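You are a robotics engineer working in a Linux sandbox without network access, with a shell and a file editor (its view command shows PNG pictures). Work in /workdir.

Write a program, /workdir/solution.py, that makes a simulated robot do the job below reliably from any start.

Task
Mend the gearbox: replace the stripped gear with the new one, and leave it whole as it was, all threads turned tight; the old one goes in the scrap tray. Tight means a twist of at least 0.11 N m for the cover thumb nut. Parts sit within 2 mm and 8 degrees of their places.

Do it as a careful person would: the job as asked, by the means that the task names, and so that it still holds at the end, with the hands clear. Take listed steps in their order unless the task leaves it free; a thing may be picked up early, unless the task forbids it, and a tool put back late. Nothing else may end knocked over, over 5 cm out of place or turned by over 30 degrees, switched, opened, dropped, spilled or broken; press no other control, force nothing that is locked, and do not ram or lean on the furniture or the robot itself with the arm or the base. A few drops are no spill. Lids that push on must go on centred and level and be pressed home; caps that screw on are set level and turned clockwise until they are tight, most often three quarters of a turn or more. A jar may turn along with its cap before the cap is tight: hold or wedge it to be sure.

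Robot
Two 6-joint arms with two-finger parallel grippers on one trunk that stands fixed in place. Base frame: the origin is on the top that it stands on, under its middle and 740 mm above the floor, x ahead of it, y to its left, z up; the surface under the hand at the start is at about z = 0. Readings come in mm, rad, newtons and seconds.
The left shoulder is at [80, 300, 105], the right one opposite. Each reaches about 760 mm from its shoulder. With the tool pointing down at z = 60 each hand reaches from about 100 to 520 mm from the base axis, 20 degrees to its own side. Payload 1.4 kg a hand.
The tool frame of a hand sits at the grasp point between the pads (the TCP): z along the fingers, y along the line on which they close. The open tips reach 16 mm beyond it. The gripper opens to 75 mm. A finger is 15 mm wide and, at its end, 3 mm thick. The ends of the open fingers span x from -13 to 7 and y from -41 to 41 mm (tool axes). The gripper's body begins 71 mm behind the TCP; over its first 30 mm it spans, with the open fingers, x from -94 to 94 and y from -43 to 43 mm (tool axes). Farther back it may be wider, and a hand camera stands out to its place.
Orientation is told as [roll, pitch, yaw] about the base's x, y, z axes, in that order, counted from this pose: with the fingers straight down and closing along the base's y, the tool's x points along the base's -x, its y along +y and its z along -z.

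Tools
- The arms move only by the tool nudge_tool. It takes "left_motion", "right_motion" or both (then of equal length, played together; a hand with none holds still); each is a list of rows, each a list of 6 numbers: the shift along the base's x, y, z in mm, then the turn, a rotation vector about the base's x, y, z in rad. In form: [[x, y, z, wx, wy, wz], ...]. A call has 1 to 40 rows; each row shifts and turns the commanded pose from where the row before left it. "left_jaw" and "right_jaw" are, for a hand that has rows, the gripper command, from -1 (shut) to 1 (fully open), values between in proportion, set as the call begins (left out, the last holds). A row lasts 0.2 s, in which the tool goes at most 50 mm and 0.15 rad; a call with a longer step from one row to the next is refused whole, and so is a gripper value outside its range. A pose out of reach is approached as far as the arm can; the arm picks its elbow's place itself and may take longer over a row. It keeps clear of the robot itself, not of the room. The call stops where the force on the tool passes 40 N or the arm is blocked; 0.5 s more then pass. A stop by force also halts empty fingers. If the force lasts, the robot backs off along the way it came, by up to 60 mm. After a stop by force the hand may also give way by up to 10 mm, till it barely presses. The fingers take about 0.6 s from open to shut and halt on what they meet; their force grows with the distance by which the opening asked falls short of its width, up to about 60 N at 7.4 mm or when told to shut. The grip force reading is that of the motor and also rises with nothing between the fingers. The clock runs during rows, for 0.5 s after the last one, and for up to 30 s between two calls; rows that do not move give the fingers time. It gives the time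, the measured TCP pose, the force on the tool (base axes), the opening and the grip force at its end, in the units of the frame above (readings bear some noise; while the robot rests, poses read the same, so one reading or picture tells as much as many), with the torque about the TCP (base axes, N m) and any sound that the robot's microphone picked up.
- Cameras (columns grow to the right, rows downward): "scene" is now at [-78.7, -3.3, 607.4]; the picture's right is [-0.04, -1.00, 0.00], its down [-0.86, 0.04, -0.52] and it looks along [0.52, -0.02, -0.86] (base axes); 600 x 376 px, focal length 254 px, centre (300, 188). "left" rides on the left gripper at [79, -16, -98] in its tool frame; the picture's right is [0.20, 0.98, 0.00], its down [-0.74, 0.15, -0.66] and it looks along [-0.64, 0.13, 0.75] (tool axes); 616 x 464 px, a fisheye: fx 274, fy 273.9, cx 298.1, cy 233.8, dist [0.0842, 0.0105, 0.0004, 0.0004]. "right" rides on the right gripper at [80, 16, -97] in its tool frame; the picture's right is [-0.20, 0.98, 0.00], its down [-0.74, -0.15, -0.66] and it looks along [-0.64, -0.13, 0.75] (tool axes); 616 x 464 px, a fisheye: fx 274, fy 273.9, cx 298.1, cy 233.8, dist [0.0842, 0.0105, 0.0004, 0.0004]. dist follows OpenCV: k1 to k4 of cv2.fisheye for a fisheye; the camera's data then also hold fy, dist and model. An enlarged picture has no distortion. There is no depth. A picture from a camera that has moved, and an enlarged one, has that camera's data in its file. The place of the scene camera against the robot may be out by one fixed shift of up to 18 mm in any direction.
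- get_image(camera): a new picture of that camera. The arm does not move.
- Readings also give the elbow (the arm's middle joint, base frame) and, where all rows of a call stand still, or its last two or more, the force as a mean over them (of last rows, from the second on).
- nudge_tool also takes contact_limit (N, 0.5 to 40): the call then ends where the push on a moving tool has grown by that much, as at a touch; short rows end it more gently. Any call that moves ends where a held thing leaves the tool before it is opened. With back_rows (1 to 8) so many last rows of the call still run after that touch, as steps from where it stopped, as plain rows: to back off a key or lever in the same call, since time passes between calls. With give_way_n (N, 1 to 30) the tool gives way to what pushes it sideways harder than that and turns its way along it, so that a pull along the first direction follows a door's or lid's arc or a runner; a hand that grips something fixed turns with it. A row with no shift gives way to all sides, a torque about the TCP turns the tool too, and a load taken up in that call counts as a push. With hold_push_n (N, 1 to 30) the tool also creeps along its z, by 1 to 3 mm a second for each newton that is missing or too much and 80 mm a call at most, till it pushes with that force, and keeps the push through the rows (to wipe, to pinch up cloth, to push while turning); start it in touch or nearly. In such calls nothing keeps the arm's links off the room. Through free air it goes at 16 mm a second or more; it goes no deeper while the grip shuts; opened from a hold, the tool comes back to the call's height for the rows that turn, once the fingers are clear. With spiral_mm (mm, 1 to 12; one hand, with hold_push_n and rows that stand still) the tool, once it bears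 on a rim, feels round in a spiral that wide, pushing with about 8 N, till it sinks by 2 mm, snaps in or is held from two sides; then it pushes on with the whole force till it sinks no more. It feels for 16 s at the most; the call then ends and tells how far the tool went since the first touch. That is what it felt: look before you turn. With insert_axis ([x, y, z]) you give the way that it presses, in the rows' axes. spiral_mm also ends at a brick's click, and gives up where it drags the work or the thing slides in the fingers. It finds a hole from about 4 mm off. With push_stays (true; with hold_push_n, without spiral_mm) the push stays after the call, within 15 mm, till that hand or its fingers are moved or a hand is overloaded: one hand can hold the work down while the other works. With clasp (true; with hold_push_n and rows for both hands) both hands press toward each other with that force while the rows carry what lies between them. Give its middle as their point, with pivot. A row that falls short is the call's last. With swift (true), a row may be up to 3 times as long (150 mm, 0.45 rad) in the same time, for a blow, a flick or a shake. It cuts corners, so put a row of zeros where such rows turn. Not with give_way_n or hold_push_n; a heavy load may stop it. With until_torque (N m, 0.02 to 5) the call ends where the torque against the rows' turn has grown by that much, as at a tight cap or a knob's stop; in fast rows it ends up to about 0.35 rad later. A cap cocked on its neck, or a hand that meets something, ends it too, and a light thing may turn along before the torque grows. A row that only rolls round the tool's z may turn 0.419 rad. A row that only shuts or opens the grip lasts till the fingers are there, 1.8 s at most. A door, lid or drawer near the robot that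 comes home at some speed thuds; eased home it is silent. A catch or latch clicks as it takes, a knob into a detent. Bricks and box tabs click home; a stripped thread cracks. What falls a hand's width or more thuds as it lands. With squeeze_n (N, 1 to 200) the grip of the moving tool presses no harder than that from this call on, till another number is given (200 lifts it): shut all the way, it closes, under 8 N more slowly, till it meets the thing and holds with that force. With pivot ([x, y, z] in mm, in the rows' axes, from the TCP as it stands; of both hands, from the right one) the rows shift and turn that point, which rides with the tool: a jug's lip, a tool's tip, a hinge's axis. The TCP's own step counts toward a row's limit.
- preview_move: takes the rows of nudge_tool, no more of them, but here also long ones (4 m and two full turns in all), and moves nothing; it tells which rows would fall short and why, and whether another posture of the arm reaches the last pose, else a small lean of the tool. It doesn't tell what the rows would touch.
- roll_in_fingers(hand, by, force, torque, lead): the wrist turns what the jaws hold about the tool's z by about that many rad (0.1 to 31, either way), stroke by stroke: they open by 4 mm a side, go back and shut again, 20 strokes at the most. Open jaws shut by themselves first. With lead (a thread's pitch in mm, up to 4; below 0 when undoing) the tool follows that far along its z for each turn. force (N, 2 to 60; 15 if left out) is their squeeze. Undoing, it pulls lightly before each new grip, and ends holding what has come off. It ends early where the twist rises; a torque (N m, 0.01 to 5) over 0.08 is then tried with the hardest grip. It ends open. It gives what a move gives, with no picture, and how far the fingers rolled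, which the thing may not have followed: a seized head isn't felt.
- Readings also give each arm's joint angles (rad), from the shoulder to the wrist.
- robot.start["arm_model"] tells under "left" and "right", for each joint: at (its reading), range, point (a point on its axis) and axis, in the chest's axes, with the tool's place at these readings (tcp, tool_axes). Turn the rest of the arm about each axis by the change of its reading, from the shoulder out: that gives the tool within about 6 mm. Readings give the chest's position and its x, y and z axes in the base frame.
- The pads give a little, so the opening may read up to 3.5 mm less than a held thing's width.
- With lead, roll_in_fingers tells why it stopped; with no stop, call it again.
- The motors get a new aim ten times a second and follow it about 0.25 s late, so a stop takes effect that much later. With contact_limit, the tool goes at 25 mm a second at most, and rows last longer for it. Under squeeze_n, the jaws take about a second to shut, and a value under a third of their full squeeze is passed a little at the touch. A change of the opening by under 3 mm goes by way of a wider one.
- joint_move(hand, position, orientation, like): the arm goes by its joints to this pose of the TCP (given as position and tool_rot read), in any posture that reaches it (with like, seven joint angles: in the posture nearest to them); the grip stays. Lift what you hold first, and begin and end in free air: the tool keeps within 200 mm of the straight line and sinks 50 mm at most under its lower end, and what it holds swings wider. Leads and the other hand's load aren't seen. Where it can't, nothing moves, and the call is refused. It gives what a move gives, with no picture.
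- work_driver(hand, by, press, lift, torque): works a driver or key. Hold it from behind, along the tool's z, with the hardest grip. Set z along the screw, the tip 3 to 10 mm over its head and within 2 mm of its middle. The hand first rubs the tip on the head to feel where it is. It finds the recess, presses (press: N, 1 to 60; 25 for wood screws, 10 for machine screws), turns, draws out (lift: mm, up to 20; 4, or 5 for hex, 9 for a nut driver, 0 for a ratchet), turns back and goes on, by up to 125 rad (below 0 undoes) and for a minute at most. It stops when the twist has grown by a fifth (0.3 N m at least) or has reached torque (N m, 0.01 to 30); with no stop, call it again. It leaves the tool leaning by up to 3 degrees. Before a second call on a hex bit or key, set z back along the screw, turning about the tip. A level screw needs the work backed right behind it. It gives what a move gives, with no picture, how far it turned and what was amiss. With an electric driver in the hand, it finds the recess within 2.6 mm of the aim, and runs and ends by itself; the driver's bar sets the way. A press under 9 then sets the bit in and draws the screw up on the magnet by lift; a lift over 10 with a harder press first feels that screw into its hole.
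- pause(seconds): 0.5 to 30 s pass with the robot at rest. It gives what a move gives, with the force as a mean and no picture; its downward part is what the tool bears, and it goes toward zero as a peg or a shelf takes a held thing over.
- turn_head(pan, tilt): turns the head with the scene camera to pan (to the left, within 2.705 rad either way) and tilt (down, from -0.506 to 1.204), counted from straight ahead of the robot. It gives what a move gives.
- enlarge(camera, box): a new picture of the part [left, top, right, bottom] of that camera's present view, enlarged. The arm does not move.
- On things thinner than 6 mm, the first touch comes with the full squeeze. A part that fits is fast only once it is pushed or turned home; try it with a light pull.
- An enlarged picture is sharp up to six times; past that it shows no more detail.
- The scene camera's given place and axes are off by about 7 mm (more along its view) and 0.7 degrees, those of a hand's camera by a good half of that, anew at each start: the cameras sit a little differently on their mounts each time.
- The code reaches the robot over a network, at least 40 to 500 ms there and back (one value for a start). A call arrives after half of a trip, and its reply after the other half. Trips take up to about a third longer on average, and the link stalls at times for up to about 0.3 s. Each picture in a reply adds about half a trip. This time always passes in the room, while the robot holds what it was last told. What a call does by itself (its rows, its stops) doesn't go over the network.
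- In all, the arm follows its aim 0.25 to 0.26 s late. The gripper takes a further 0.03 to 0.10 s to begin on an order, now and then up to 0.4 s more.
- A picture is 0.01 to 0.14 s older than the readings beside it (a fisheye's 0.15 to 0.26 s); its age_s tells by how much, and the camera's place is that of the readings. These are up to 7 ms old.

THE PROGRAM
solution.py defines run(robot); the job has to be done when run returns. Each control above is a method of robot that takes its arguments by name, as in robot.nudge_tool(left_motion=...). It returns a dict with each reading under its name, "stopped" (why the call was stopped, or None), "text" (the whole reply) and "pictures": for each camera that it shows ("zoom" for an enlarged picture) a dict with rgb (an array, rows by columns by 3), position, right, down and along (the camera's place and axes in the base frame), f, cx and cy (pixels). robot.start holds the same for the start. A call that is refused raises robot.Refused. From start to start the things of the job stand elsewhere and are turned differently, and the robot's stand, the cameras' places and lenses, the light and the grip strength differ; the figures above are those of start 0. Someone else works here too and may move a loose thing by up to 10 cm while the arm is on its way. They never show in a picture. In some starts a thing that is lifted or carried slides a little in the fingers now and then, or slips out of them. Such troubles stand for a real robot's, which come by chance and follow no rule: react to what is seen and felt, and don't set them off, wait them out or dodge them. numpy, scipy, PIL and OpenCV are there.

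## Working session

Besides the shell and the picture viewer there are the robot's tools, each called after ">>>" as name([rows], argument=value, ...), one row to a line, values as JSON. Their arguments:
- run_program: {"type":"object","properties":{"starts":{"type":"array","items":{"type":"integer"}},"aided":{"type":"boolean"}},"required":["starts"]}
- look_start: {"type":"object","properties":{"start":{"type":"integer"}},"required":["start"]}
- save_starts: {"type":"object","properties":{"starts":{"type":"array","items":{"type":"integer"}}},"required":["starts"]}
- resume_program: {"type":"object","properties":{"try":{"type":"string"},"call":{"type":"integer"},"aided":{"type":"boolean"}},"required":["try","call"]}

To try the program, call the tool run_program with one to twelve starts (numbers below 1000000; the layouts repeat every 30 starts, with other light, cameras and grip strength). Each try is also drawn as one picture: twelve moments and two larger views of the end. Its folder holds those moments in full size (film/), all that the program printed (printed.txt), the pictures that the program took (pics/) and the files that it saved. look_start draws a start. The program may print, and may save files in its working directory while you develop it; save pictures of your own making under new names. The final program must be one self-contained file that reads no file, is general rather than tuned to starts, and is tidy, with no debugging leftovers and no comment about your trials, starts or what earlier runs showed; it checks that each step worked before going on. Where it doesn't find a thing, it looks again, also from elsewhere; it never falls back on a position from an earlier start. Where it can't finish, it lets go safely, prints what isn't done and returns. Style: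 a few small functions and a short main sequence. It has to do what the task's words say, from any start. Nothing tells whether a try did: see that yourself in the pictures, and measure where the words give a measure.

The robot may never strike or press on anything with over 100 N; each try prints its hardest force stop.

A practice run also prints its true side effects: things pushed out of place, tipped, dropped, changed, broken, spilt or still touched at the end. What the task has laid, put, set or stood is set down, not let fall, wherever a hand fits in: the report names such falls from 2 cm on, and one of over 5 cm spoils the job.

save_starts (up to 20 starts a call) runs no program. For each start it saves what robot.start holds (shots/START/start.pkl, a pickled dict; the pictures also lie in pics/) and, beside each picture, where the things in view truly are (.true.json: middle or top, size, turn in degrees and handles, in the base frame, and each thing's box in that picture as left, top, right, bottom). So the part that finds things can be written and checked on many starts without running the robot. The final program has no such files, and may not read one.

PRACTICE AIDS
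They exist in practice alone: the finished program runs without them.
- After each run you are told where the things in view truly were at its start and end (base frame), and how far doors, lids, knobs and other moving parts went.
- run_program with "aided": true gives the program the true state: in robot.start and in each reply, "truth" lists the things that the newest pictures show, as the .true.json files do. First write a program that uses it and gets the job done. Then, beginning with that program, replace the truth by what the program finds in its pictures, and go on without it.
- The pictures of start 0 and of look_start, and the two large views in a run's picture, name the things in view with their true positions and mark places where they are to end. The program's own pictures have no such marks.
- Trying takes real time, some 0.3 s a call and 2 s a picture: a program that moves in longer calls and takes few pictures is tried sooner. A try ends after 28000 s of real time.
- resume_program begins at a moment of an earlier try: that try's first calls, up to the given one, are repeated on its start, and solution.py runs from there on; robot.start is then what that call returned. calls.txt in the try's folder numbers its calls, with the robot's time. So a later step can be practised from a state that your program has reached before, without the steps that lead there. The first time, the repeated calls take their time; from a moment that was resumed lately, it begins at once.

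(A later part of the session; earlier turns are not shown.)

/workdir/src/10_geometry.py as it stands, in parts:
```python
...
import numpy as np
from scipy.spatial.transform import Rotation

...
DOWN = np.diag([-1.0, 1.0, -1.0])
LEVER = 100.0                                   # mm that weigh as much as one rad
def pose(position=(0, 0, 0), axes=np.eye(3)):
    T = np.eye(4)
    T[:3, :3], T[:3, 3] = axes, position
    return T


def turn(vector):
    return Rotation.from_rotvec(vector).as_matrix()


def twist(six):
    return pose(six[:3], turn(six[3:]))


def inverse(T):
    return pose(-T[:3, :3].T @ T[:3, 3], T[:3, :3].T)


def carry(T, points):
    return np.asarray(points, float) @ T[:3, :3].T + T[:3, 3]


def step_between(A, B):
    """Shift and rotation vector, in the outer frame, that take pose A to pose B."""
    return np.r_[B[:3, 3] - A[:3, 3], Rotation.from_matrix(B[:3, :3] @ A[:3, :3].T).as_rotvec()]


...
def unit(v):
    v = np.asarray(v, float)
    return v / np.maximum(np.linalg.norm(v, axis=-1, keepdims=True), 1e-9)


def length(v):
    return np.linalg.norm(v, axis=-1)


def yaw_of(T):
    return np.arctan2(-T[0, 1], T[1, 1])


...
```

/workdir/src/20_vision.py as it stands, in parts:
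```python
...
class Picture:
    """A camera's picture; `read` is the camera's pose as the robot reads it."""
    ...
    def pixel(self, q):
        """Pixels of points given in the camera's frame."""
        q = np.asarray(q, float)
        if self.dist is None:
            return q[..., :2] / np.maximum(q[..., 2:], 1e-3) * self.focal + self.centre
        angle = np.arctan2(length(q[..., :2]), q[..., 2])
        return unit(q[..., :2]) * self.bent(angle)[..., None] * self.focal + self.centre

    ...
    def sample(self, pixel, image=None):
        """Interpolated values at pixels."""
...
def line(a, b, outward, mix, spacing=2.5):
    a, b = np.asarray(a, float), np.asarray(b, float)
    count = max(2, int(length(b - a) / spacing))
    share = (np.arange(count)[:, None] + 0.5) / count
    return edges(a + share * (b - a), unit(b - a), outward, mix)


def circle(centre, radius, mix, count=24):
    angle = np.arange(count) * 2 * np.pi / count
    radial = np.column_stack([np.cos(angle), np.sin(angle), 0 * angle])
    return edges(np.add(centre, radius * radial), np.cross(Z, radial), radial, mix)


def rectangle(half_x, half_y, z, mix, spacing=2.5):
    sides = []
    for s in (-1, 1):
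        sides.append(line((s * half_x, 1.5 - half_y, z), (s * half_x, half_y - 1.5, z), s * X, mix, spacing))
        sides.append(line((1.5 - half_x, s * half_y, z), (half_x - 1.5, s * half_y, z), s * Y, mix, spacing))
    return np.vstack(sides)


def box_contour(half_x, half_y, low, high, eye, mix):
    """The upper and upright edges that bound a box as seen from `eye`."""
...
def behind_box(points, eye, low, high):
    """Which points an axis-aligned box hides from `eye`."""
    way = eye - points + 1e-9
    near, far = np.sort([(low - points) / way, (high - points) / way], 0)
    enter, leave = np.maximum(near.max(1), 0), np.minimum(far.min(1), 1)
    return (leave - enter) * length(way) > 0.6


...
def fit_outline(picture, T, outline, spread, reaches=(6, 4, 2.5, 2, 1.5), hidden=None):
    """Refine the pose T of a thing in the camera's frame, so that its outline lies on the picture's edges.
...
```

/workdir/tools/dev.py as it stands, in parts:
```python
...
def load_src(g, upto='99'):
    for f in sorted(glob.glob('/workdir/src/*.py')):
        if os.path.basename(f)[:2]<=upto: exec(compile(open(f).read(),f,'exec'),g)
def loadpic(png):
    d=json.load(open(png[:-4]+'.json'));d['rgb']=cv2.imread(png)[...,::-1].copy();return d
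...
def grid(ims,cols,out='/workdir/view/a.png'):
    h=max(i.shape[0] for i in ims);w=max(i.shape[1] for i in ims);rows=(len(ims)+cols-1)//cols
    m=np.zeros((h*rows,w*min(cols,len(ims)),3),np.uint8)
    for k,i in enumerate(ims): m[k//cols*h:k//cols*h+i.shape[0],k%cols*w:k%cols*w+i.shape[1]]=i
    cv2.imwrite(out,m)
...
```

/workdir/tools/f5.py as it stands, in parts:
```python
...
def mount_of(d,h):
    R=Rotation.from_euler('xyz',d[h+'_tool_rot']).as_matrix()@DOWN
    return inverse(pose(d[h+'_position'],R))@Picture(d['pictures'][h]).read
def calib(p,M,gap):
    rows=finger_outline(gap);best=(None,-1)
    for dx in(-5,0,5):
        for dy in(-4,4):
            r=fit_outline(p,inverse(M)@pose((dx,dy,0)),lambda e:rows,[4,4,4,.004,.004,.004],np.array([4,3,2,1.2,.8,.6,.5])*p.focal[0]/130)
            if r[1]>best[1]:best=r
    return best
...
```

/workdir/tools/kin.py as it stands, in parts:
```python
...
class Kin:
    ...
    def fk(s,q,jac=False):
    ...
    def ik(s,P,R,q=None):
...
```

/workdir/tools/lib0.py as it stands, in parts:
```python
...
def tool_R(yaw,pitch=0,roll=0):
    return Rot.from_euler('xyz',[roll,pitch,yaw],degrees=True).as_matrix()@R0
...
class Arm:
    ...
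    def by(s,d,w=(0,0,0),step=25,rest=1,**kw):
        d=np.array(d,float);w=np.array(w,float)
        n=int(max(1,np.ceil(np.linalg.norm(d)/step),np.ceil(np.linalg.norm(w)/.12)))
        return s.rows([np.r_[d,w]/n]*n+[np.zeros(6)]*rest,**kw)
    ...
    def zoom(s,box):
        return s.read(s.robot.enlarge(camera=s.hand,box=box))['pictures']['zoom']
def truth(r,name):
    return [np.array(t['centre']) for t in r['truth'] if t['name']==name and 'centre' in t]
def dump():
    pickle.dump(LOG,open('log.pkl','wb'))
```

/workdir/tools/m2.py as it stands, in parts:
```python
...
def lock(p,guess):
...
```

```bash
cd /workdir; cat > src/30_models.py <<'E'

# ---------------------------------------------------------------- shapes
# The gearbox's frame: origin on the bench under the cover's middle, y along the row of gears, z up.

STUDS = np.array([[0, -42.0, 0], [0, 42.0, 0]])
OUTPUT_PIN = np.array([0, -20.0, 0])
COVER_HALF, COVER_TOP, DECK = (19.0, 49.0), 80.5, 47.0
NUT_RADIUS, NUT_HEIGHT = 8.0, 14.0
TIP = 16.5                                      # how far the fingertips reach beyond the TCP


def finger_outline(gap):
    """Both fingers' contours in the tool's frame, seen with the jaws wide apart."""
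    def finger(s):
        def at(x, thickness, z):
            return x, s * (gap / 2 + thickness), z
        return np.vstack([line(at(6.5, 0.5, 16), at(6.5, 2, 16), Z, DARK, 0.4),
                          line(at(6.5, 2.4, 14.5), at(6.5, 6.85, -9), s * Y, DARK, 1.5),
                          line(at(6.5, 7.8, -12.5), at(6.5, 15.2, -30), s * Y, DARK, 1.5),
                          line(at(4, 0, 16.8), at(-3.5, 0, 16.7), Z, DARK, 1.5),
                          line(at(-6.1, 0, 15), at(-20.7, 0, -2), -X, DARK, 1.5)])
    return np.vstack([finger(-1), finger(1)])


def finger_mask(picture, tool, gap):
    """The pixels that the fingers and the gripper's body may cover; `tool` is given in the camera's frame."""
    mask = np.zeros(picture.rgb.shape[:2], np.uint8)
    lower = [(7.5, -1, 17.5), (7.5, 3, 17.5), (-5.5, -1, 17.5), (-5.5, 3, 17.5), (7.5, 8, -11), (7.5, -1, -11), (-30, -1, -11)]
    upper = lower[4:] + [(7.5, 30, -58), (7.5, -1, -58), (-68, -1, -58)]
    hulls = [(np.array(part) + (0, gap / 2, 0)) * (1, s, 1) for s in (-1, 1) for part in (lower, upper)]
    hulls.append(np.array([(x, y, z) for x in (-90, 9) for y in (-70, 0, 70) for z in (-56, -75)]))
    for corners in hulls:
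        pixels = picture.pixel(carry(tool, corners)).clip(-5000, 5000).astype(np.int32)
        cv2.fillConvexPoly(mask, cv2.convexHull(pixels), 1)
    return mask


def gearbox_outline(eye, covered=True):
    """The edges of the gearbox that can be seen from `eye`."""
    top = COVER_TOP if covered else DECK
    parts = [rectangle(34.85, 74.8, 4.9, NOT_GREEN), rectangle(18.05, 64.05, 26.8, DARK),
             box_contour(*COVER_HALF, 39, top, eye, DARK), rectangle(*COVER_HALF, 38.5, BLUE)]
    if covered:
        parts.append(circle(OUTPUT_PIN + COVER_TOP * Z, 9, BRIGHT))
    for sx in (-1, 1):
        for sy in (-1, 1):
            parts += [circle((27 * sx, 68 * sy, 8), 1.37, DARK, 8), circle((10 * sx, 58 * sy, 30), 1.03, DARK, 8),
                      circle((10 * sx, 58 * sy, 30), 2.39, BRIGHT, 8)]
    rows = np.vstack(parts)
    blocks = [((-19, -49, 5), (19, 49, top - 0.1)), ((-17.5, -63.5, 5), (17.5, 63.5, 26.5))]
    if covered:
        blocks += [(stud + (-8, -8, COVER_TOP), stud + (8, 8, COVER_TOP + NUT_HEIGHT)) for stud in STUDS]
    hidden = np.any([behind_box(rows[:, :3], eye, np.array(low), np.array(high)) for low, high in blocks], 0)
    return rows[~hidden]

E
cat > tools/e1.py <<'E'
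import sys;sys.path.insert(0,'tools')
from f5 import *
from kin import Kin
from scipy.optimize import least_squares
load_src(globals(),'30')
locks=dict(pickle.load(open('view/locks.pkl','rb')))
for s,c in((7,(337,-208,0)),(1,(237,-208,0)),(3,(337,-158,0)),(4,(337,-108,0))):
    d=pickle.load(open(f'shots/{s}/start.pkl','rb'));M=mount_of(d,'right');k=Kin(d,'right')
    fs=sorted(glob.glob(f'runs/008_start{s}/pics/*zoom.png'))[6:]
    log=pickle.load(open(f'runs/008_start{s}/log.pkl','rb'));rs=[r for r in log if 'right_position' in r][-7:]
    Tt,_=calib(Picture(loadpic(fs[0])),M,75);D=[]
    for f,r in zip(fs,rs):
        if f not in locks: continue
        p=Picture(loadpic(f));T,sh=fit_outline(p,locks[f],gearbox_outline,[5,5,5,.05,.05,.05],hidden=finger_mask(p,Tt,75))
        true=pose(c)@inverse(T)@Tt
        read=pose(r['right_position'],Rotation.from_euler('xyz',r['right_tool_rot']).as_matrix()@DOWN)
        q,e,_=k.ik(read[:3,3],read[:3,:3],np.array(r['right_joint angles'])[[0,1,3,4,5,6]])
        q2,e,_=k.ik(true[:3,3],true[:3,:3],q)
        e=step_between(read,true);e[3:]*=57.3
        print(s,round(sh,2),'err',e,'dq deg',np.degrees(q2-q),'q',np.degrees(q).round(0),'ik-read',np.degrees(q-np.array(r['right_joint angles'])[[0,1,3,4,5,6]]).round(1))
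E
time python3 tools/e1.py
```

```text
7 0.81 err [ 0.31  0.24  3.83 -1.35 -1.63  0.2 ] dq deg [ 1.06 -0.94  0.4  -0.56  1.81  0.83] q [ 18.   5.  97.  78.  90. -71.] ik-read [ 0.   0.   0.   0.  -0.1  0. ]
7 0.73 err [ 0.27  1.24  3.17 -1.25 -1.92  0.27] dq deg [ 1.29 -0.91  0.53 -0.76  1.98  1.02] q [ 26.   7.  96.  77.  90. -64.] ik-read [ 0.1  0.1 -0.1  0.   0.   0.1]
7 0.83 err [ 0.3   2.14  2.83 -1.19 -2.14  0.23] dq deg [ 1.39 -0.76  0.54 -0.89  2.19  1.12] q [ 33.  12.  90.  77.  90. -57.] ik-read [-0.   0.  -0.1 -0.  -0.  -0. ]
7 0.65 err [ 0.12  2.39  2.28 -1.5  -2.    0.61] dq deg [ 1.56 -0.98  0.65 -0.92  2.17  0.91] q [ 22.  11.  91.  77.  90. -24.] ik-read [ 0.  -0.   0.1 -0.  -0.  -0.1]
7 0.7 err [ 0.14  1.28  1.01 -1.97 -1.82  0.57] dq deg [ 1.48 -0.96  0.69 -0.9   2.42  0.87] q [16. 14. 88. 78. 90. 16.] ik-read [-0.   0.   0.  -0.1 -0.1 -0.1]
7 0.76 err [-0.59 -0.1   0.62 -2.22 -1.37  0.68] dq deg [ 1.3  -1.14  0.79 -0.82  2.32  0.63] q [ 4. 10. 93. 78. 90. 44.] ik-read [ 0.   0.1 -0.   0.  -0.  -0. ]
1 0.86 err [-0.37 -0.68  0.15  0.26  1.21  1.11] dq deg [-0.67  0.59 -0.49  0.87 -0.78 -1.78] q [ 28. -16. 116.  80.  90. -61.] ik-read [-0.   0.1 -0.1  0.1 -0.  -0. ]
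1 0.88 err [-0.35 -1.96  0.39 -0.12  1.5   1.18] dq deg [-0.8   0.69 -0.6   1.18 -0.77 -2.  ] q [ 38. -11. 114.  78.  90. -53.] ik-read [-0.   0.1 -0.  -0.   0.  -0. ]
1 0.87 err [ 0.3  -2.8   0.2  -0.61  1.45  1.21] dq deg [-0.73  0.82 -0.67  1.33 -0.55 -1.95] q [ 45.  -5. 108.  77.  90. -45.] ik-read [-0.1  0.   0.1 -0.   0.   0. ]
1 0.76 err [-1.17  0.27 -0.65  0.18  1.29  1.46] dq deg [-0.61  0.56 -0.38  0.88 -0.8  -2.06] q [  29.  -22.  121.   80.   90. -105.] ik-read [ 0.   0.1 -0.1 -0.  -0.   0. ]
1 0.87 err [-0.58 -1.23  0.94  0.2   1.39  1.56] dq deg [-0.5   0.7  -0.65  1.07 -0.84 -2.08] q [ 31.  -8. 111.  77.  90. -15.] ik-read [ 0.   0.1 -0.1 -0.1  0.   0. ]
1 0.88 err [-1.45 -1.07  1.59  0.33  1.48  1.45] dq deg [-0.45  0.85 -0.84  1.24 -0.86 -1.9 ] q [ 23.  -7. 110.  77.  90.  23.] ik-read [-0.1  0.1 -0.1 -0.   0.   0. ]
1 0.89 err [-1.28  0.78  2.08  1.18  1.21  1.5 ] dq deg [-0.55  0.93 -0.91  1.07 -1.31 -2.04] q [  6. -13. 114.  78.  91.  46.] ik-read [ 0.1  0.1 -0.  -0.  -0.   0. ]
3 0.69 err [ 2.45  1.57  1.86 -1.   -0.69  3.34] dq deg [ 0.9  -0.01 -0.23  0.08  1.21 -2.43] q [ 27.   9.  93.  79.  90. -62.] ik-read [-0.  -0.  -0.1 -0.  -0.  -0. ]
3 0.7 err [ 2.56  1.56  2.19 -0.99 -0.85  3.39] dq deg [ 0.85  0.03 -0.34  0.15  1.28 -2.54] q [ 34.  12.  89.  78.  90. -57.] ik-read [-0.   0.1 -0.1  0.1 -0.  -0. ]
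3 0.64 err [ 3.06  2.24  1.79 -1.01 -0.96  3.39] dq deg [ 0.83  0.3  -0.62  0.2   1.35 -2.59] q [ 39.  19.  81.  79.  90. -51.] ik-read [-0.   0.   0.   0.1 -0.1 -0. ]
3 0.59 err [ 1.86  1.53  1.37 -0.98 -0.53  3.73] dq deg [ 1.04  0.33 -0.68  0.32  1.12 -2.7 ] q [ 30.  18.  82.  80.  90. -17.] ik-read [-0.  -0.  -0.   0.   0.1 -0. ]
3 0.65 err [-0.48  0.17  0.88 -0.86 -0.25  3.84] dq deg [ 0.93  0.27 -0.59  0.42  0.92 -2.9 ] q [24. 18. 82. 80. 90. 23.] ik-read [-0.1  0.1 -0.1  0.   0.  -0. ]
3 0.72 err [-2.09  0.46  0.99 -0.74 -0.15  3.78] dq deg [ 0.89  0.08 -0.42  0.34  0.76 -2.89] q [13. 10. 92. 77. 90. 53.] ik-read [ 0. -0.  0.  0. -0.  0.]
4 0.67 err [-1.5  16.74  2.95  1.72 -6.45  3.04] dq deg [ 3.94 -4.26  4.52 -6.45  2.54  0.74] q [ 35.  13.  87.  80.  89. -55.] ik-read [ 0.1  0.   0.1 -0.   0.  -0.1]
4 0.67 err [-2.9  19.06  2.13  2.04 -6.23  3.13] dq deg [ 3.96 -3.83  4.68 -6.81  2.72  0.68] q [ 40.  21.  79.  81.  90. -50.] ik-read [-0.  0. -0.  0. -0. -0.]
4 0.67 err [-3.98 20.91  6.65  1.76 -6.67  3.45] dq deg [ 4.92 -4.06  4.   -6.15  2.97  1.31] q [ 37.   8.  96.  76.  90. -97.] ik-read [-0.  -0.  -0.1 -0.1 -0.1 -0.1]
4 0.74 err [-3.51 16.97 -0.07  1.85 -6.43  3.55] dq deg [ 3.87 -4.6   5.72 -7.34  2.5   0.17] q [ 36.  23.  75.  82.  90. -10.] ik-read [-0.1 -0.1  0.1 -0.1 -0.  -0. ]
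4 0.8 err [-3.38 14.3  -0.78  1.64 -6.55  3.63] dq deg [ 3.41 -4.98  6.23 -7.64  2.14 -0.32] q [31. 24. 75. 82. 90. 31.] ik-read [ 0.   0.   0.1  0.  -0.   0. ]
4 0.78 err [-3.4  10.84  1.37  0.85 -7.08  3.54] dq deg [ 3.16 -5.65  5.98 -7.17  2.   -0.51] q [22. 13. 88. 78. 90. 62.] ik-read [ 0.   0.1 -0.1 -0.  -0.1 -0.1]
real	0m3.839s
user	0m3.767s
sys	0m0.179s
```

```bash
cd /workdir; cat > exp.py <<'E'
def run(robot):
    a=Arm(robot,'right');k=Kin(robot.start,'right')
    c=truth(robot.start,'gear cover')[0]
    cp,cR=a.p.copy(),a.R.copy();C=[]
    def go(p,R,**kw):
        nonlocal cp,cR
        a.by(p-cp,Rot.from_matrix(R@cR.T).as_rotvec(),**kw);cp,cR=p,R
        C.append((cp,cR,a.r))
    go(np.array([c[0]+20,-300,145.]),tool_R(60))
    go(np.array([c[0],c[1]-35,135.]),tool_R(90))
    q0,_,_=k.ik(cp,cR);rng=np.random.default_rng(1);pics=[]
    for i in range(44):
        q=q0+np.radians(rng.uniform(-1,1,6)*[1,1,1,2,2,3])*(1 if i<30 else .5)
        go(*k.fk(q),rest=2)
        if i<24: pics.append(a.zoom([160,30,440,280]))
    pickle.dump((C,pics,robot.start),open('log.pkl','wb'))
E
(cat tools/lib0.py; sed '/^if __name__/,$d' tools/kin.py; cat exp.py) > solution.py
```

```text
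(no output)
```

>>> run_program(starts=[4,3], aided=true)

```text
start 4: the program ran to its end; ended at 68 s after 70 calls; force stops 0; side effects: none; picture: runs/009_start4/film.png
truly, at the start (base frame, mm): new gear middle [411.0, -67.0, 7.0], turned -128.0 degrees; steel output gear middle [337.0, -128.0, 73.0], turned -90.0 degrees; gear cover middle [337.0, -108.0, 64.0], turned -90.0 degrees; cover thumb nut middle [337.0, -66.0, 87.0], turned -90.0 degrees; cover thumb nut middle [337.0, -150.0, 87.0], turned -90.0 degrees; scrap tray top [186.0, -146.0, 4.0], turned 87.0 degrees; yellow signal plug middle [415.0, 289.0, 5.0], turned -90.0 degrees; white signal plug middle [415.0, 335.0, 5.0], turned -90.0 degrees; yellow signal plug middle [415.0, 245.0, 5.0], turned -90.0 degrees; white signal plug middle [415.0, 379.0, 5.0], turned -90.0 degrees; yellow signal lead middle [314.0, 267.0, 2.0]; white signal lead middle [314.0, 357.0, 2.0]; red signal plug middle [415.0, 425.0, 5.0], turned -90.0 degrees; servo leaflet middle [590.0, -200.0, 133.0], turned -93.0 degrees; spare gear block middle [397.0, 52.0, 12.0], turned -90.0 degrees; scrap tray middle [186.0, -146.0, 11.0], turned 87.0 degrees
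truly, at the end (base frame, mm): new gear middle [411.0, -67.0, 7.0], turned -128.0 degrees; steel output gear middle [337.0, -128.0, 73.0], turned -90.0 degrees; gear cover middle [337.0, -108.0, 64.0], turned -90.0 degrees; cover thumb nut middle [337.0, -66.0, 87.0], turned -90.0 degrees; cover thumb nut middle [337.0, -150.0, 87.0], turned -90.0 degrees; scrap tray top [186.0, -146.0, 4.0], turned 87.0 degrees; yellow signal plug middle [415.0, 289.0, 5.0], turned -90.0 degrees; white signal plug middle [415.0, 335.0, 5.0], turned -90.0 degrees; yellow signal plug middle [415.0, 245.0, 5.0], turned -90.0 degrees; white signal plug middle [415.0, 379.0, 5.0], turned -90.0 degrees; yellow signal lead middle [314.0, 267.0, 2.0]; white signal lead middle [314.0, 357.0, 2.0]; red signal plug middle [415.0, 425.0, 5.0], turned -90.0 degrees; scrap tray middle [186.0, -146.0, 11.0], turned 87.0 degrees; spare gear block middle [397.0, 52.0, 12.0], turned -90.0 degrees; servo leaflet middle [590.0, -200.0, 133.0], turned -93.0 degrees

start 3: the program ran to its end; ended at 74 s after 70 calls; force stops 0; side effects: none; picture: runs/009_start3/film.png
truly, at the start (base frame, mm): new gear middle [289.0, -66.0, 7.0], turned 175.0 degrees; steel output gear middle [337.0, -178.0, 73.0], turned -90.0 degrees; gear cover middle [337.0, -158.0, 64.0], turned -90.0 degrees; cover thumb nut middle [337.0, -116.0, 87.0], turned -90.0 degrees; cover thumb nut middle [337.0, -200.0, 87.0], turned -90.0 degrees; scrap tray top [457.0, -172.0, 4.0], turned -163.0 degrees; white signal plug middle [415.0, 285.0, 5.0], turned -90.0 degrees; white signal plug middle [415.0, 329.0, 5.0], turned -90.0 degrees; yellow signal plug middle [415.0, 239.0, 5.0], turned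 -90.0 degrees; red signal plug middle [415.0, 375.0, 5.0], turned -90.0 degrees; white signal lead middle [314.0, 307.0, 2.0]; yellow signal plug middle [415.0, 195.0, 5.0], turned -90.0 degrees; yellow signal lead middle [314.0, 217.0, 2.0]; scrap tray middle [457.0, -172.0, 11.0], turned -163.0 degrees; servo leaflet middle [636.0, -209.0, 133.0], turned -90.0 degrees; wiring chart middle [646.0, 442.0, 133.0], turned -90.0 degrees
truly, at the end (base frame, mm): new gear middle [289.0, -66.0, 7.0], turned 175.0 degrees; steel output gear middle [337.0, -178.0, 73.0], turned -90.0 degrees; gear cover middle [337.0, -158.0, 64.0], turned -90.0 degrees; cover thumb nut middle [337.0, -116.0, 87.0], turned -90.0 degrees; cover thumb nut middle [337.0, -200.0, 87.0], turned -90.0 degrees; scrap tray top [457.0, -172.0, 4.0], turned -163.0 degrees; white signal plug middle [415.0, 285.0, 5.0], turned -90.0 degrees; white signal plug middle [415.0, 329.0, 5.0], turned -90.0 degrees; yellow signal plug middle [415.0, 239.0, 5.0], turned -90.0 degrees; red signal plug middle [415.0, 375.0, 5.0], turned -90.0 degrees; white signal lead middle [314.0, 307.0, 2.0]; yellow signal plug middle [415.0, 195.0, 5.0], turned -90.0 degrees; yellow signal lead middle [314.0, 217.0, 2.0]; scrap tray middle [457.0, -172.0, 11.0], turned -163.0 degrees; spare gear block middle [397.0, 2.0, 12.0], turned -90.0 degrees; wiring chart middle [646.0, 442.0, 133.0], turned -90.0 degrees
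```

```bash
cd /workdir; python3 -c "import matplotlib" 2>&1; cat >> tools/dev.py <<'E'
def plot(series,w=280,h=220,title='',lines=False):
    im=np.full((h,w,3),255,np.uint8)
    xs=np.concatenate([np.ravel(s[0]) for s in series]);ys=np.concatenate([np.ravel(s[1]) for s in series])
    x0,x1,y0,y1=xs.min(),xs.max()+1e-9,ys.min(),ys.max()+1e-9
    f=lambda x,y:(int(10+(x-x0)/(x1-x0)*(w-20)),int(h-20-(y-y0)/(y1-y0)*(h-45)))
    if y0<0<y1: cv2.line(im,f(x0,0),f(x1,0),(200,200,200))
    if x0<0<x1: cv2.line(im,f(0,y0),f(0,y1),(200,200,200))
    for s,c in zip(series,[(0,0,220),(220,0,0),(0,150,0),(0,0,0),(200,0,200),(0,180,220)]):
        P=[f(x,y) for x,y in zip(*s)]
        for p in P: cv2.circle(im,p,2,c,-1)
        if lines:
            for p,q in zip(P,P[1:]): cv2.line(im,p,q,c)
    cv2.putText(im,f'{title} y[{y0:.2f},{y1:.2f}]',(3,14),0,.42,(0,0,0));cv2.putText(im,f'x[{x0:.2f},{x1:.2f}]',(3,h-4),0,.42,(0,0,0))
    return im
E
cat > tools/e2.py <<'E'
import sys;sys.path.insert(0,'tools')
from f5 import *
from kin import Kin
import m2
load_src(globals(),'30')
ims=[]
for s,c in((4,(337,-108,0)),(3,(337,-158,0))):
    C,pics,d=pickle.load(open(f'runs/009_start{s}/log.pkl','rb'));M=mount_of(d,'right');k=Kin(d,'right')
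    Q=[];QC=[];TAU=[];QT=[];Tt,_=calib(Picture(pics[0]),M,75);T=None
    for i,(cp,cR,r) in enumerate(C[1:]):
        read=pose(r['right_position'],Rotation.from_euler('xyz',r['right_tool_rot']).as_matrix()@DOWN)
        q=k.ik(read[:3,3],read[:3,:3],np.array(r['right_joint angles'])[[0,1,3,4,5,6]])[0];Q.append(q);QC.append(k.ik(cp,cR,q)[0])
        J=k.fk(q,True)[2];TAU.append(J.T@np.r_[np.array(r.get('right_mean force',r['right_force']))/1000,r['right_torque']])
        if 1<=i<=24:
            p=Picture(pics[i-1])
            T=m2.lock(p,np.array(c))[0] if T is None else inverse(p.read)@W
            T,sh=fit_outline(p,T,gearbox_outline,[5,5,5,.05,.05,.05],(8,6,4,2.5,2,1.5),hidden=finger_mask(p,Tt,75));W=p.read@T
            true=pose(c)@inverse(T)@Tt;QT.append(k.ik(true[:3,3],true[:3,:3],q)[0])
    Q,QC,QT=np.degrees(Q),np.degrees(QC),np.degrees(QT);TAU=np.array(TAU)
    ims+=[plot([((Q[1:]-Q[:-1])[:,j],(QC-Q)[1:,j])],title=f's{s} j{j} c-q vs dq') for j in range(6)]
    ims+=[plot([((Q[1:25]-Q[:24])[:,j],(QT-Q[1:25])[:,j])],title=f'true-q vs dq') for j in range(6)]
    for j in range(6):
        a=np.polyfit(np.radians(QC-Q)[:,j],TAU[:,j],1);print(j,'kp',a[0].round(1),'off',np.degrees(-a[1]/a[0]).round(2),'res Nm',np.std(TAU[:,j]-np.polyval(a,np.radians(QC-Q)[:,j])).round(3))
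grid(ims,6)
E
time python3 tools/e2.py
```

```text
Traceback (most recent call last):
  File "<string>", line 1, in <module>
    import matplotlib
ModuleNotFoundError: No module named 'matplotlib'
0 kp -45.2 off 0.01 res Nm 0.191
1 kp -2.7 off 2.03 res Nm 0.444
2 kp -72.0 off -0.07 res Nm 0.716
3 kp -17.2 off -0.25 res Nm 0.624
4 kp -6.0 off -0.14 res Nm 0.147
5 kp -5.4 off -0.03 res Nm 0.106
0 kp -44.6 off 0.01 res Nm 0.169
1 kp -11.4 off -0.02 res Nm 0.359
2 kp -122.9 off -0.02 res Nm 0.624
3 kp -23.2 off -0.6 res Nm 0.593
4 kp -4.4 off -0.18 res Nm 0.141
5 kp -8.4 off -0.36 res Nm 0.102
real	0m8.586s
user	0m8.255s
sys	0m0.305s
```

View /workdir/view/a.png

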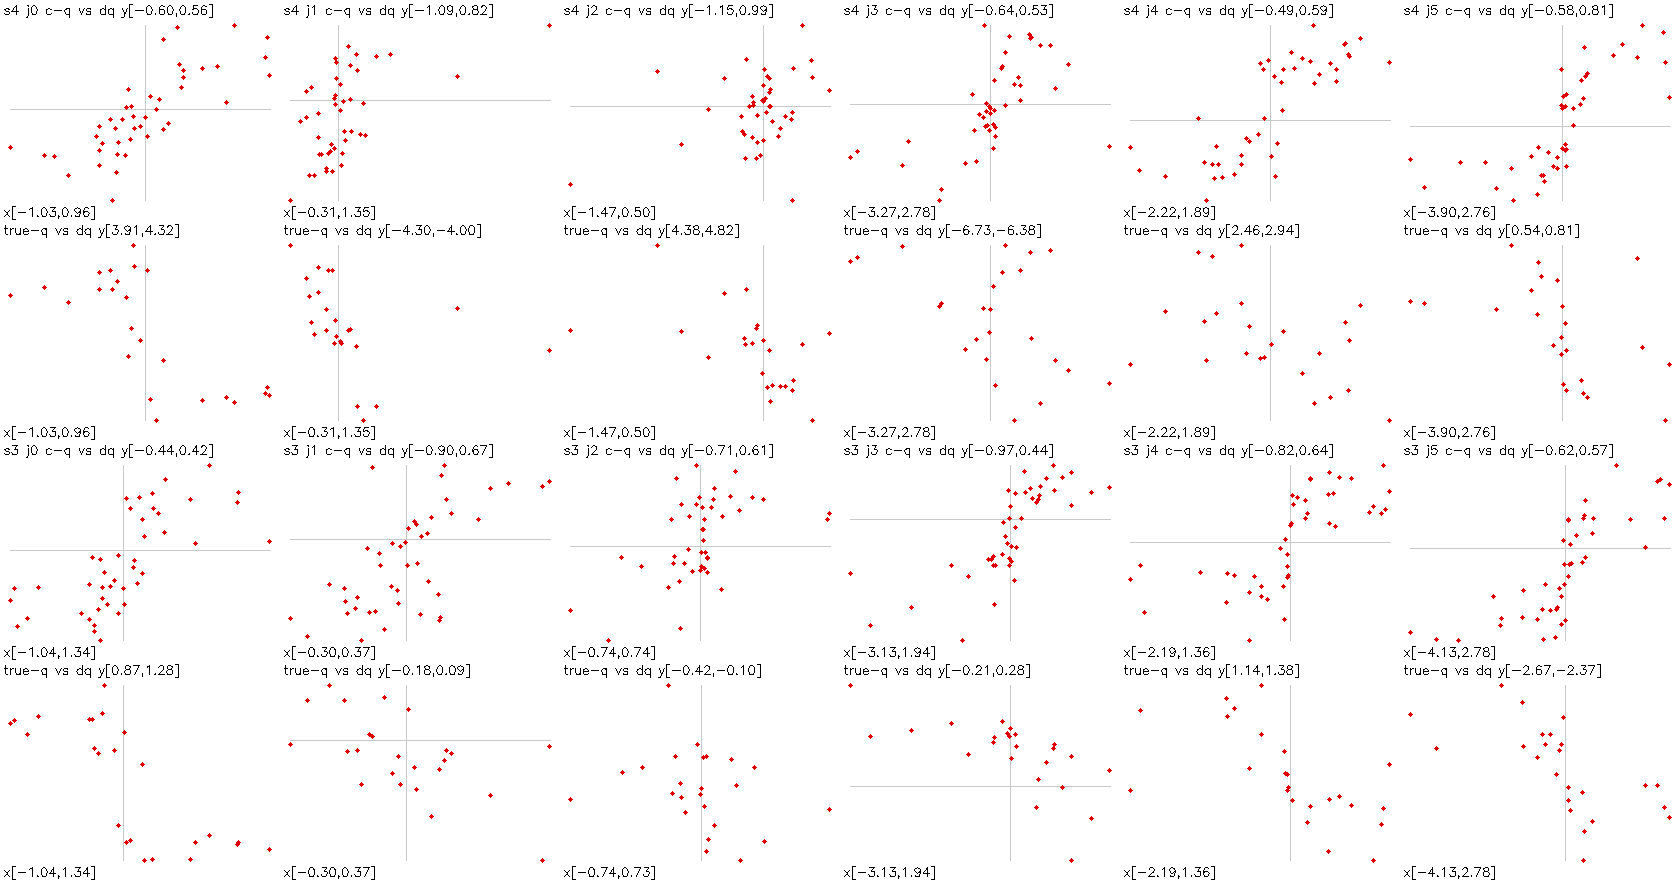

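```bash
cd /workdir; python3 - <<'E'
s=open('src/10_geometry.py').read()
s=s.replace("    return Rotation.from_rotvec(vector).as_matrix()\n","    return cv2.Rodrigues(np.array(vector, float))[0]\n")
s=s.replace("from scipy.spatial","from scipy.optimize import least_squares\nfrom scipy.spatial")
open('src/10_geometry.py','w').write(s)
E
cat > src/40_arm.py <<'E'

# ---------------------------------------------------------------- the arm

JOINTS = [0, 1, 3, 4, 5, 6]
STICK = np.radians([0.33, 0.55, 0.45, 0.38, 0.35, 0.42])    # how far each joint trails its command
WEIGHT = np.r_[1, 1, 1, LEVER, LEVER, LEVER]
WIDE_VIEW = [150, 20, 450, 290]


class Trouble(Exception):
    """A step could not be done."""


class Arm:
    """One arm, moved by true poses of its tool in the gearbox's frame.

    The readings are off by centimetres and degrees, so the arm learns its joints' offsets and the
    gearbox's place from pictures of the gearbox, and its camera's place from its own fingertips.
    """

    def __init__(self, robot, hand):
        self.robot, self.hand = robot, hand
        model, chest = robot.start["arm_model"][hand], np.array(robot.start["chest position"])
        self.zero = np.array(model["at"])[JOINTS]
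        self.limits = np.array(model["range"])[JOINTS]
        self.points = np.array(model["point"])[JOINTS] + chest
        self.axes = unit(np.array(model["axis"])[JOINTS])
        self.home = pose(model["tcp"] + chest, Rotation.from_matrix(np.array(model["tool_axes"]).T).as_matrix())
        self.q, self.lead = self.zero, np.zeros(6)
        self.take(robot.start)
        self.camera = inverse(self.read) @ Picture(robot.start["pictures"][hand]).read
        self.bench, self.offsets, self.rest, self.sightings = np.eye(4), np.zeros(6), np.zeros(6), []
        self.first_bench = self.bench

    def chain(self, q):
        """The tool's pose in the base frame at joint angles q, and its Jacobian."""
        T, axes, points = np.eye(4), [], []
        for axis, point, angle in zip(self.axes, self.points, q - self.zero):
            axes.append(T[:3, :3] @ axis)
            points.append(carry(T, point))
            R = turn(axis * angle)
            T = T @ pose(point - R @ point, R)
        T = T @ self.home
        return T, np.hstack([np.cross(axes, T[:3, 3] - points), axes]).T

    def angles(self, T, q):
        """The joint angles near q that put the tool at T (base frame), and how far they miss it."""
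        for _ in range(60):
            here, jacobian = self.chain(q)
            miss, jacobian = step_between(here, T) * WEIGHT, jacobian * WEIGHT[:, None]
            if length(miss) < 0.005:
                break
            change = np.linalg.solve(jacobian.T @ jacobian + 10 * np.eye(6), jacobian.T @ miss)
            q = q + change * min(1, 0.4 / np.abs(change).max())
        return q, length(miss)

    def take(self, reply):
        self.reply = reply
        reading = {key: reply[f"{self.hand}_{key}"] for key in ("position", "tool_rot", "joint angles")}
        self.read = pose(reading["position"], Rotation.from_euler("xyz", reading["tool_rot"]).as_matrix() @ DOWN)
        self.q = self.angles(self.read, np.array(reading["joint angles"])[JOINTS])[0]
        self.gap = reply[f"{self.hand}_finger_gap"]
        self.force = np.array(reply.get(f"{self.hand}_mean force", reply[f"{self.hand}_force"]))
        self.torque = np.array(reply[f"{self.hand}_torque"])

    @property
    def tool(self):
        return inverse(self.bench) @ self.chain(self.q + self.offsets + self.rest)[0]

    def aim(self, T):
        """The joint readings at which the tool truly is at T."""
        slip = self.offsets + self.rest
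        return self.angles(self.bench @ T, self.q + slip)[0] - slip

    def margin(self, T):
        """How far (rad) the joints stay from their ends at T; below zero it is out of reach."""
        slip = self.offsets + self.rest
        q, miss = self.angles(self.bench @ T, self.zero)
        q = q - slip
        return -1.0 if miss > 0.5 else min((q - self.limits[:, 0]).min(), (self.limits[:, 1] - q).min())

    def sighted(self, tool):
        """Learn from a picture that the tool is at this pose now."""
        self.sightings = [s for s in self.sightings if length(s[0] - self.q) > 0.12][-24:] + [(self.q, tool)]

        def misfit(x):
            bench = self.first_bench @ twist(x[:6])
            misses = [step_between(bench @ T, self.chain(q + x[6:])[0]) / np.repeat([1.0, 0.004], 3) for q, T in self.sightings]
            return np.concatenate(misses + [x / np.r_[25, 25, 4, 0.02, 0.02, 0.1, np.full(6, 0.035)]])

        start = np.r_[np.zeros(6), self.offsets]
        x = least_squares(misfit, start, x_scale=np.r_[WEIGHT[::-1], np.ones(6)], method="lm", max_nfev=40).x
        self.bench, self.offsets = self.first_bench @ twist(x[:6]), x[6:]
        self.rest = self.angles(self.bench @ tool, self.q + self.offsets)[0] - self.q - self.offsets

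    def command(self, way, lead, jaw=None, squeeze=None, pace=30.0, rest=1, **options):
        """Move through the joint readings in `way`, with the command ahead of them by `lead`."""
        poses = [self.chain(self.q + self.lead)[0]] + [self.chain(q + lead)[0] for q in way]
        rows = []
        for A, B in zip(poses, poses[1:]):
            step = step_between(A, B)
            count = int(max(length(step[:3]) / pace, length(step[3:]) / 0.14)) + 1
            rows += [step / count] * count
        rows += [np.zeros(6)] * rest
        if jaw is not None:
            options[f"{self.hand}_jaw"] = float(np.clip(jaw / 37.5 - 1, -1, 1))
        if squeeze is not None:
            options["squeeze_n"] = float(squeeze)
        for first in range(0, len(rows), 40):
            self.take(self.robot.nudge_tool(**{f"{self.hand}_motion": np.array(rows[first:first + 40]).tolist()}, **options))
            if self.reply["stopped"]:
                break
        self.lead = np.zeros(6) if self.reply["stopped"] else way[-1] + lead - self.q

    def move(self, *targets, **options):
        """Go through the targets along straight lines, allowing for the joints' friction."""
        way = [self.q] + [self.aim(T) for T in targets]
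        needed = way[-1] - way[-2]
        sense = np.sign(needed) * (np.abs(needed) > 0.0006)
        self.command(way if len(way) == 2 else way[1:], sense * STICK, **options)

    def settle(self, target, within=0.5, tries=4):
        """Creep to the target by the readings; each joint that sticks is pressed a little harder."""
        for _ in range(tries):
            if length(step_between(self.tool, target) * WEIGHT * (1, 1, 0.6, 0.6, 0.6, 0.3)) < within:
                return
            needed = self.aim(target) - self.q
            sense = np.sign(needed) * (np.abs(needed) > 0.0005)
            lead = sense * np.clip(sense * self.lead, 0.8 * STICK, 2.2 * STICK)
            self.command([self.q + needed], np.where(sense == 0, 0.5 * self.lead, lead))

    def jaws(self, opening, squeeze=None, rest=4):
        self.command([self.q], self.lead, jaw=opening, squeeze=squeeze, rest=rest)

    def picture(self, box=None):
        """A picture from the hand's camera, enlarged to `box` if one is given."""
        if box is None:
            return Picture(self.robot.get_image(camera=self.hand)["pictures"][self.hand])
        return Picture(self.robot.enlarge(camera=self.hand, box=[int(v) for v in box])["pictures"]["zoom"])

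    def calibrate(self, picture):
        """Find the camera's place on the hand from the open fingers."""
        rows, reaches = finger_outline(self.gap), np.array([4, 3, 2, 1.2, 0.8, 0.6, 0.5]) * picture.focal[0] / 130
        fits = [fit_outline(picture, inverse(self.camera) @ pose((x, y, 0)), lambda eye: rows, [4] * 3 + [0.004] * 3, reaches)
                for x in (-5, 0, 5) for y in (-4, 4)]
        tool, share = max(fits, key=lambda fit: fit[1])
        if share > 0.65:
            self.camera = inverse(tool)
        return share > 0.65


def upright(point, yaw, along=(0, 0, 0), lean=0.0):
    """The tool's pose, fingers down, that puts the tool's point `along` at `point`."""
    axes = turn(yaw * Z) @ turn(-lean * Y) @ DOWN
    return pose(np.asarray(point, float) - axes @ along, axes)


def raised(T, height):
    return pose(T[:3, 3] + height * Z, T[:3, :3])

E
cat > tools/devrun.py <<'E'
# development wrapper: records every reply and keeps notes
import pickle as _pickle, time as _time
np.set_printoptions(precision=2,suppress=True,linewidth=200)
_NOTES=open('notes.txt','w')
_LOG=[]
def note(*a):
    print(f'[{_CALLS[0]}]',*a,file=_NOTES,flush=True)
_CALLS=[0]
class Spy:
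    def __init__(s,robot): s._r=robot;s.start=robot.start;s.Refused=robot.Refused;s.truth=robot.start.get('truth')
    def __getattr__(s,name):
        def call(**kw):
            r=getattr(s._r,name)(**kw);_CALLS[0]+=1
            if r.get('truth') is not None: s.truth=r['truth']
            std=('stopped','text','time_s','truth','pictures','chest position','chest axes','head pan, tilt','arm_model')
            ex={k:v for k,v in r.items() if k not in std and not k.startswith(('left_','right_')) and 'joints allow' not in k}
            if name=='nudge_tool' and (ex or r['stopped']): note('   !!',r['stopped'],ex)
            return r
        return call
    def things(s,*names):
        return [(t['name'],t['centre'],t['yaw'],t['tilt']) for t in s.truth or [] if 'centre' in t and 'tilt' in t and any(n in t['name'] for n in names)]
def deg(e): return np.r_[e[:3],np.degrees(e[3:])]
def state(a,tag=''):
    T=a.tool;note(tag,'t',a.reply['time_s'],'p',T[:3,3],'rpy',np.degrees(Rotation.from_matrix(T[:3,:3]@DOWN).as_euler('xyz')),'F',a.force,'T',a.torque,'gap',a.gap,a.reply[a.hand+'_gripper_force'],'lead',np.degrees(a.lead))
def save_state(name,obj): _pickle.dump(obj,open(name+'.pkl','wb'))
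E
cat > src/50_sight.py <<'E'

# ---------------------------------------------------------------- finding things


def blobs(mask, least):
    """Centres and areas of the patches of a mask."""
    count, _, stats, centres = cv2.connectedComponentsWithStats(mask.astype(np.uint8))
    return [(centres[i], stats[i, cv2.CC_STAT_AREA]) for i in range(1, count) if stats[i, cv2.CC_STAT_AREA] >= least]


def brass_mask(picture):
    r, g, b = cv2.GaussianBlur(picture.rgb, (0, 0), 0.7).transpose(2, 0, 1) + 1
    return (b < 0.58 * g) & (g > 0.55 * r) & (g < 1.1 * r) & (r > 35)


def on_level(picture, camera, pixel, height):
    """Where the rays through pixels meet the level plane at this height."""
    rays = picture.ray(pixel) @ camera[:3, :3].T
    return camera[:3, 3] + rays * ((height - camera[2, 3]) / np.minimum(rays[..., 2:], -0.02))


def find_gearbox(picture, camera, hidden=None):
    """Find the closed gearbox by its two nuts. Returns its pose in the camera's frame and the fit's quality."""
    best, spots = (None, 0.0), [on_level(picture, camera, centre, 90) for centre, _ in blobs(brass_mask(picture), 12)]
    for a in spots:
        for b in spots:
            span = b - a
            if not 60 < length(span) < 115 or span[1] < 0.7 * length(span):
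                continue
            middle = camera[:3, 3] + ((a + b) / 2 - camera[:3, 3]) * 84 / length(span)
            between = picture.pixel(carry(inverse(camera), a + np.outer([0.5, 0.6, 0.7], span) - 8 * Z))
            if picture.sample(between).mean() > 120:
                continue
            for tilt in [(x, y, 0) for x in (-0.07, 0, 0.07) for y in (-0.07, 0, 0.07)]:
                T = inverse(camera) @ pose(middle, turn(Z * np.arctan2(-span[0], span[1])) @ turn(tilt)) @ pose(-91 * Z)
                fit = fit_outline(picture, T, gearbox_outline, [9, 9, 6, 0.08, 0.08, 0.05], (14, 10, 6, 4, 2.5, 2, 1.5), hidden)
                best = max(best, fit, key=lambda f: f[1])
    return best

E
cat > exp.py <<'E'
def look(a,covered=True,box=WIDE_VIEW):
    p=a.picture(box);before=a.tool
    hidden=finger_mask(p,inverse(a.camera),a.gap)
    T,sh=fit_outline(p,inverse(a.tool@a.camera),lambda e:gearbox_outline(e,covered),[3,3,3,.015,.015,.015],(10,6,4,2.5,2,1.5),hidden)
    if sh>.4:a.sighted(inverse(T)@inverse(a.camera))
    note('look',round(sh,2),deg(step_between(before,a.tool)));return p
def servo(a,T,covered=True,within=.6,n=3):
    for i in range(n):
        a.settle(T);note(' settled',deg(step_between(T,a.tool)));look(a,covered)
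        e=step_between(T,a.tool);note(' err',deg(e))
        if length(e[:2])<within and abs(e[2])<1: break
def begin(robot):
    a=Arm(robot,'right');c=np.array(robot.things('gear cover')[0][1])*[1,1,0]
    a.move(upright(c+[0,-90,145],np.pi/2),jaw=75)
    p=a.picture(WIDE_VIEW);note(a.calibrate(p))
    cam=a.tool@a.camera;T,sh=find_gearbox(p,cam,finger_mask(p,inverse(a.camera),a.gap));note('lock',sh)
    G=cam@T;a.first_bench=pose(G[:3,3]*[1,1,0],turn(Z*yaw_of(G)));a.sighted(inverse(T)@inverse(a.camera));state(a)
    return a
GX=1.0
def run(robot):
    robot=Spy(robot);a=begin(robot)
    nut=STUDS[0];z=94.5
    at=lambda z,yaw:upright(nut+z*Z,np.radians(yaw),(GX,0,TIP))
    a.move(at(z+8,20),jaw=28);servo(a,at(z+8,20))
    a.move(at(z+8,110));look(a);a.move(at(z+8,20));look(a)
    for i in range(12):
        a.move(at(z-7.5,20));servo(a,at(z-7.5,20),n=2);state(a,'at')
        a.jaws(0,20);state(a,'grip')
        a.move(*[at(z-7.5+.3*k,20+30*k) for k in range(1,5)]);state(a,'turned')
        a.move(at(z-7.5+6,140));state(a,'pulled');look(a);note(robot.things('nut'))
        if a.tool[2,3]-TIP>z-7.5+4.5+0.0 and i>0 and False: break
        t=robot.things('nut');nz=max(n[1][2] for n in t);z=nz+7.5
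        a.move(at(z-7.5,140));a.jaws(28);state(a,'open')
        a.move(*[at(z-7.5,140-30*k) for k in range(1,5)])
        if i==5: break
E
cat > build.sh <<'E'
#!/bin/bash
cat src/[1-5]*.py tools/devrun.py exp.py > solution.py
E
chmod +x build.sh; ./build.sh
```

```text
(no output)
```

>>> run_program(starts=[0], aided=true)

```text
start 0: the program ran to its end; ended at 186 s after 105 calls; force stops 0; side effects: none; picture: runs/010_start0/film.png
truly, at the start (base frame, mm): new gear middle [318.0, 23.0, 7.0], turned -5.0 degrees; steel output gear middle [337.0, -128.0, 73.0], turned -90.0 degrees; gear cover middle [337.0, -108.0, 64.0], turned -90.0 degrees; cover thumb nut middle [337.0, -66.0, 87.0], turned -90.0 degrees; cover thumb nut middle [337.0, -150.0, 87.0], turned -90.0 degrees; scrap tray top [404.0, -248.0, 4.0], turned -12.0 degrees; yellow signal plug middle [415.0, 289.0, 5.0], turned -90.0 degrees; white signal plug middle [415.0, 335.0, 5.0], turned -90.0 degrees; yellow signal plug middle [415.0, 245.0, 5.0], turned -90.0 degrees; scrap tray middle [404.0, -248.0, 11.0], turned -12.0 degrees; white signal plug middle [415.0, 379.0, 5.0], turned -90.0 degrees; yellow signal lead middle [314.0, 267.0, 2.0]; white signal lead middle [314.0, 357.0, 2.0]; red signal plug middle [415.0, 425.0, 5.0], turned -90.0 degrees; servo leaflet middle [610.0, -220.0, 133.0], turned -91.0 degrees; spare gear block middle [397.0, 52.0, 12.0], turned -90.0 degrees
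truly, at the end (base frame, mm): new gear middle [318.0, 23.0, 7.0], turned -5.0 degrees; steel output gear middle [337.0, -128.0, 73.0], turned -90.0 degrees; gear cover middle [337.0, -108.0, 64.0], turned -90.0 degrees; cover thumb nut middle [337.0, -66.0, 87.0], turned -90.0 degrees; cover thumb nut middle [337.0, -150.0, 89.0], turned -96.0 degrees; scrap tray top [404.0, -248.0, 4.0], turned -12.0 degrees; yellow signal plug middle [415.0, 289.0, 5.0], turned -90.0 degrees; white signal plug middle [415.0, 335.0, 5.0], turned -90.0 degrees; yellow signal plug middle [415.0, 245.0, 5.0], turned -90.0 degrees; white signal plug middle [415.0, 379.0, 5.0], turned -90.0 degrees; yellow signal lead middle [314.0, 267.0, 2.0]; white signal lead middle [314.0, 357.0, 2.0]; scrap tray middle [404.0, -248.0, 11.0], turned -12.0 degrees; red signal plug middle [415.0, 425.0, 5.0], turned -90.0 degrees; spare gear block middle [397.0, 52.0, 12.0], turned -90.0 degrees; servo leaflet middle [610.0, -220.0, 133.0], turned -91.0 degrees
```

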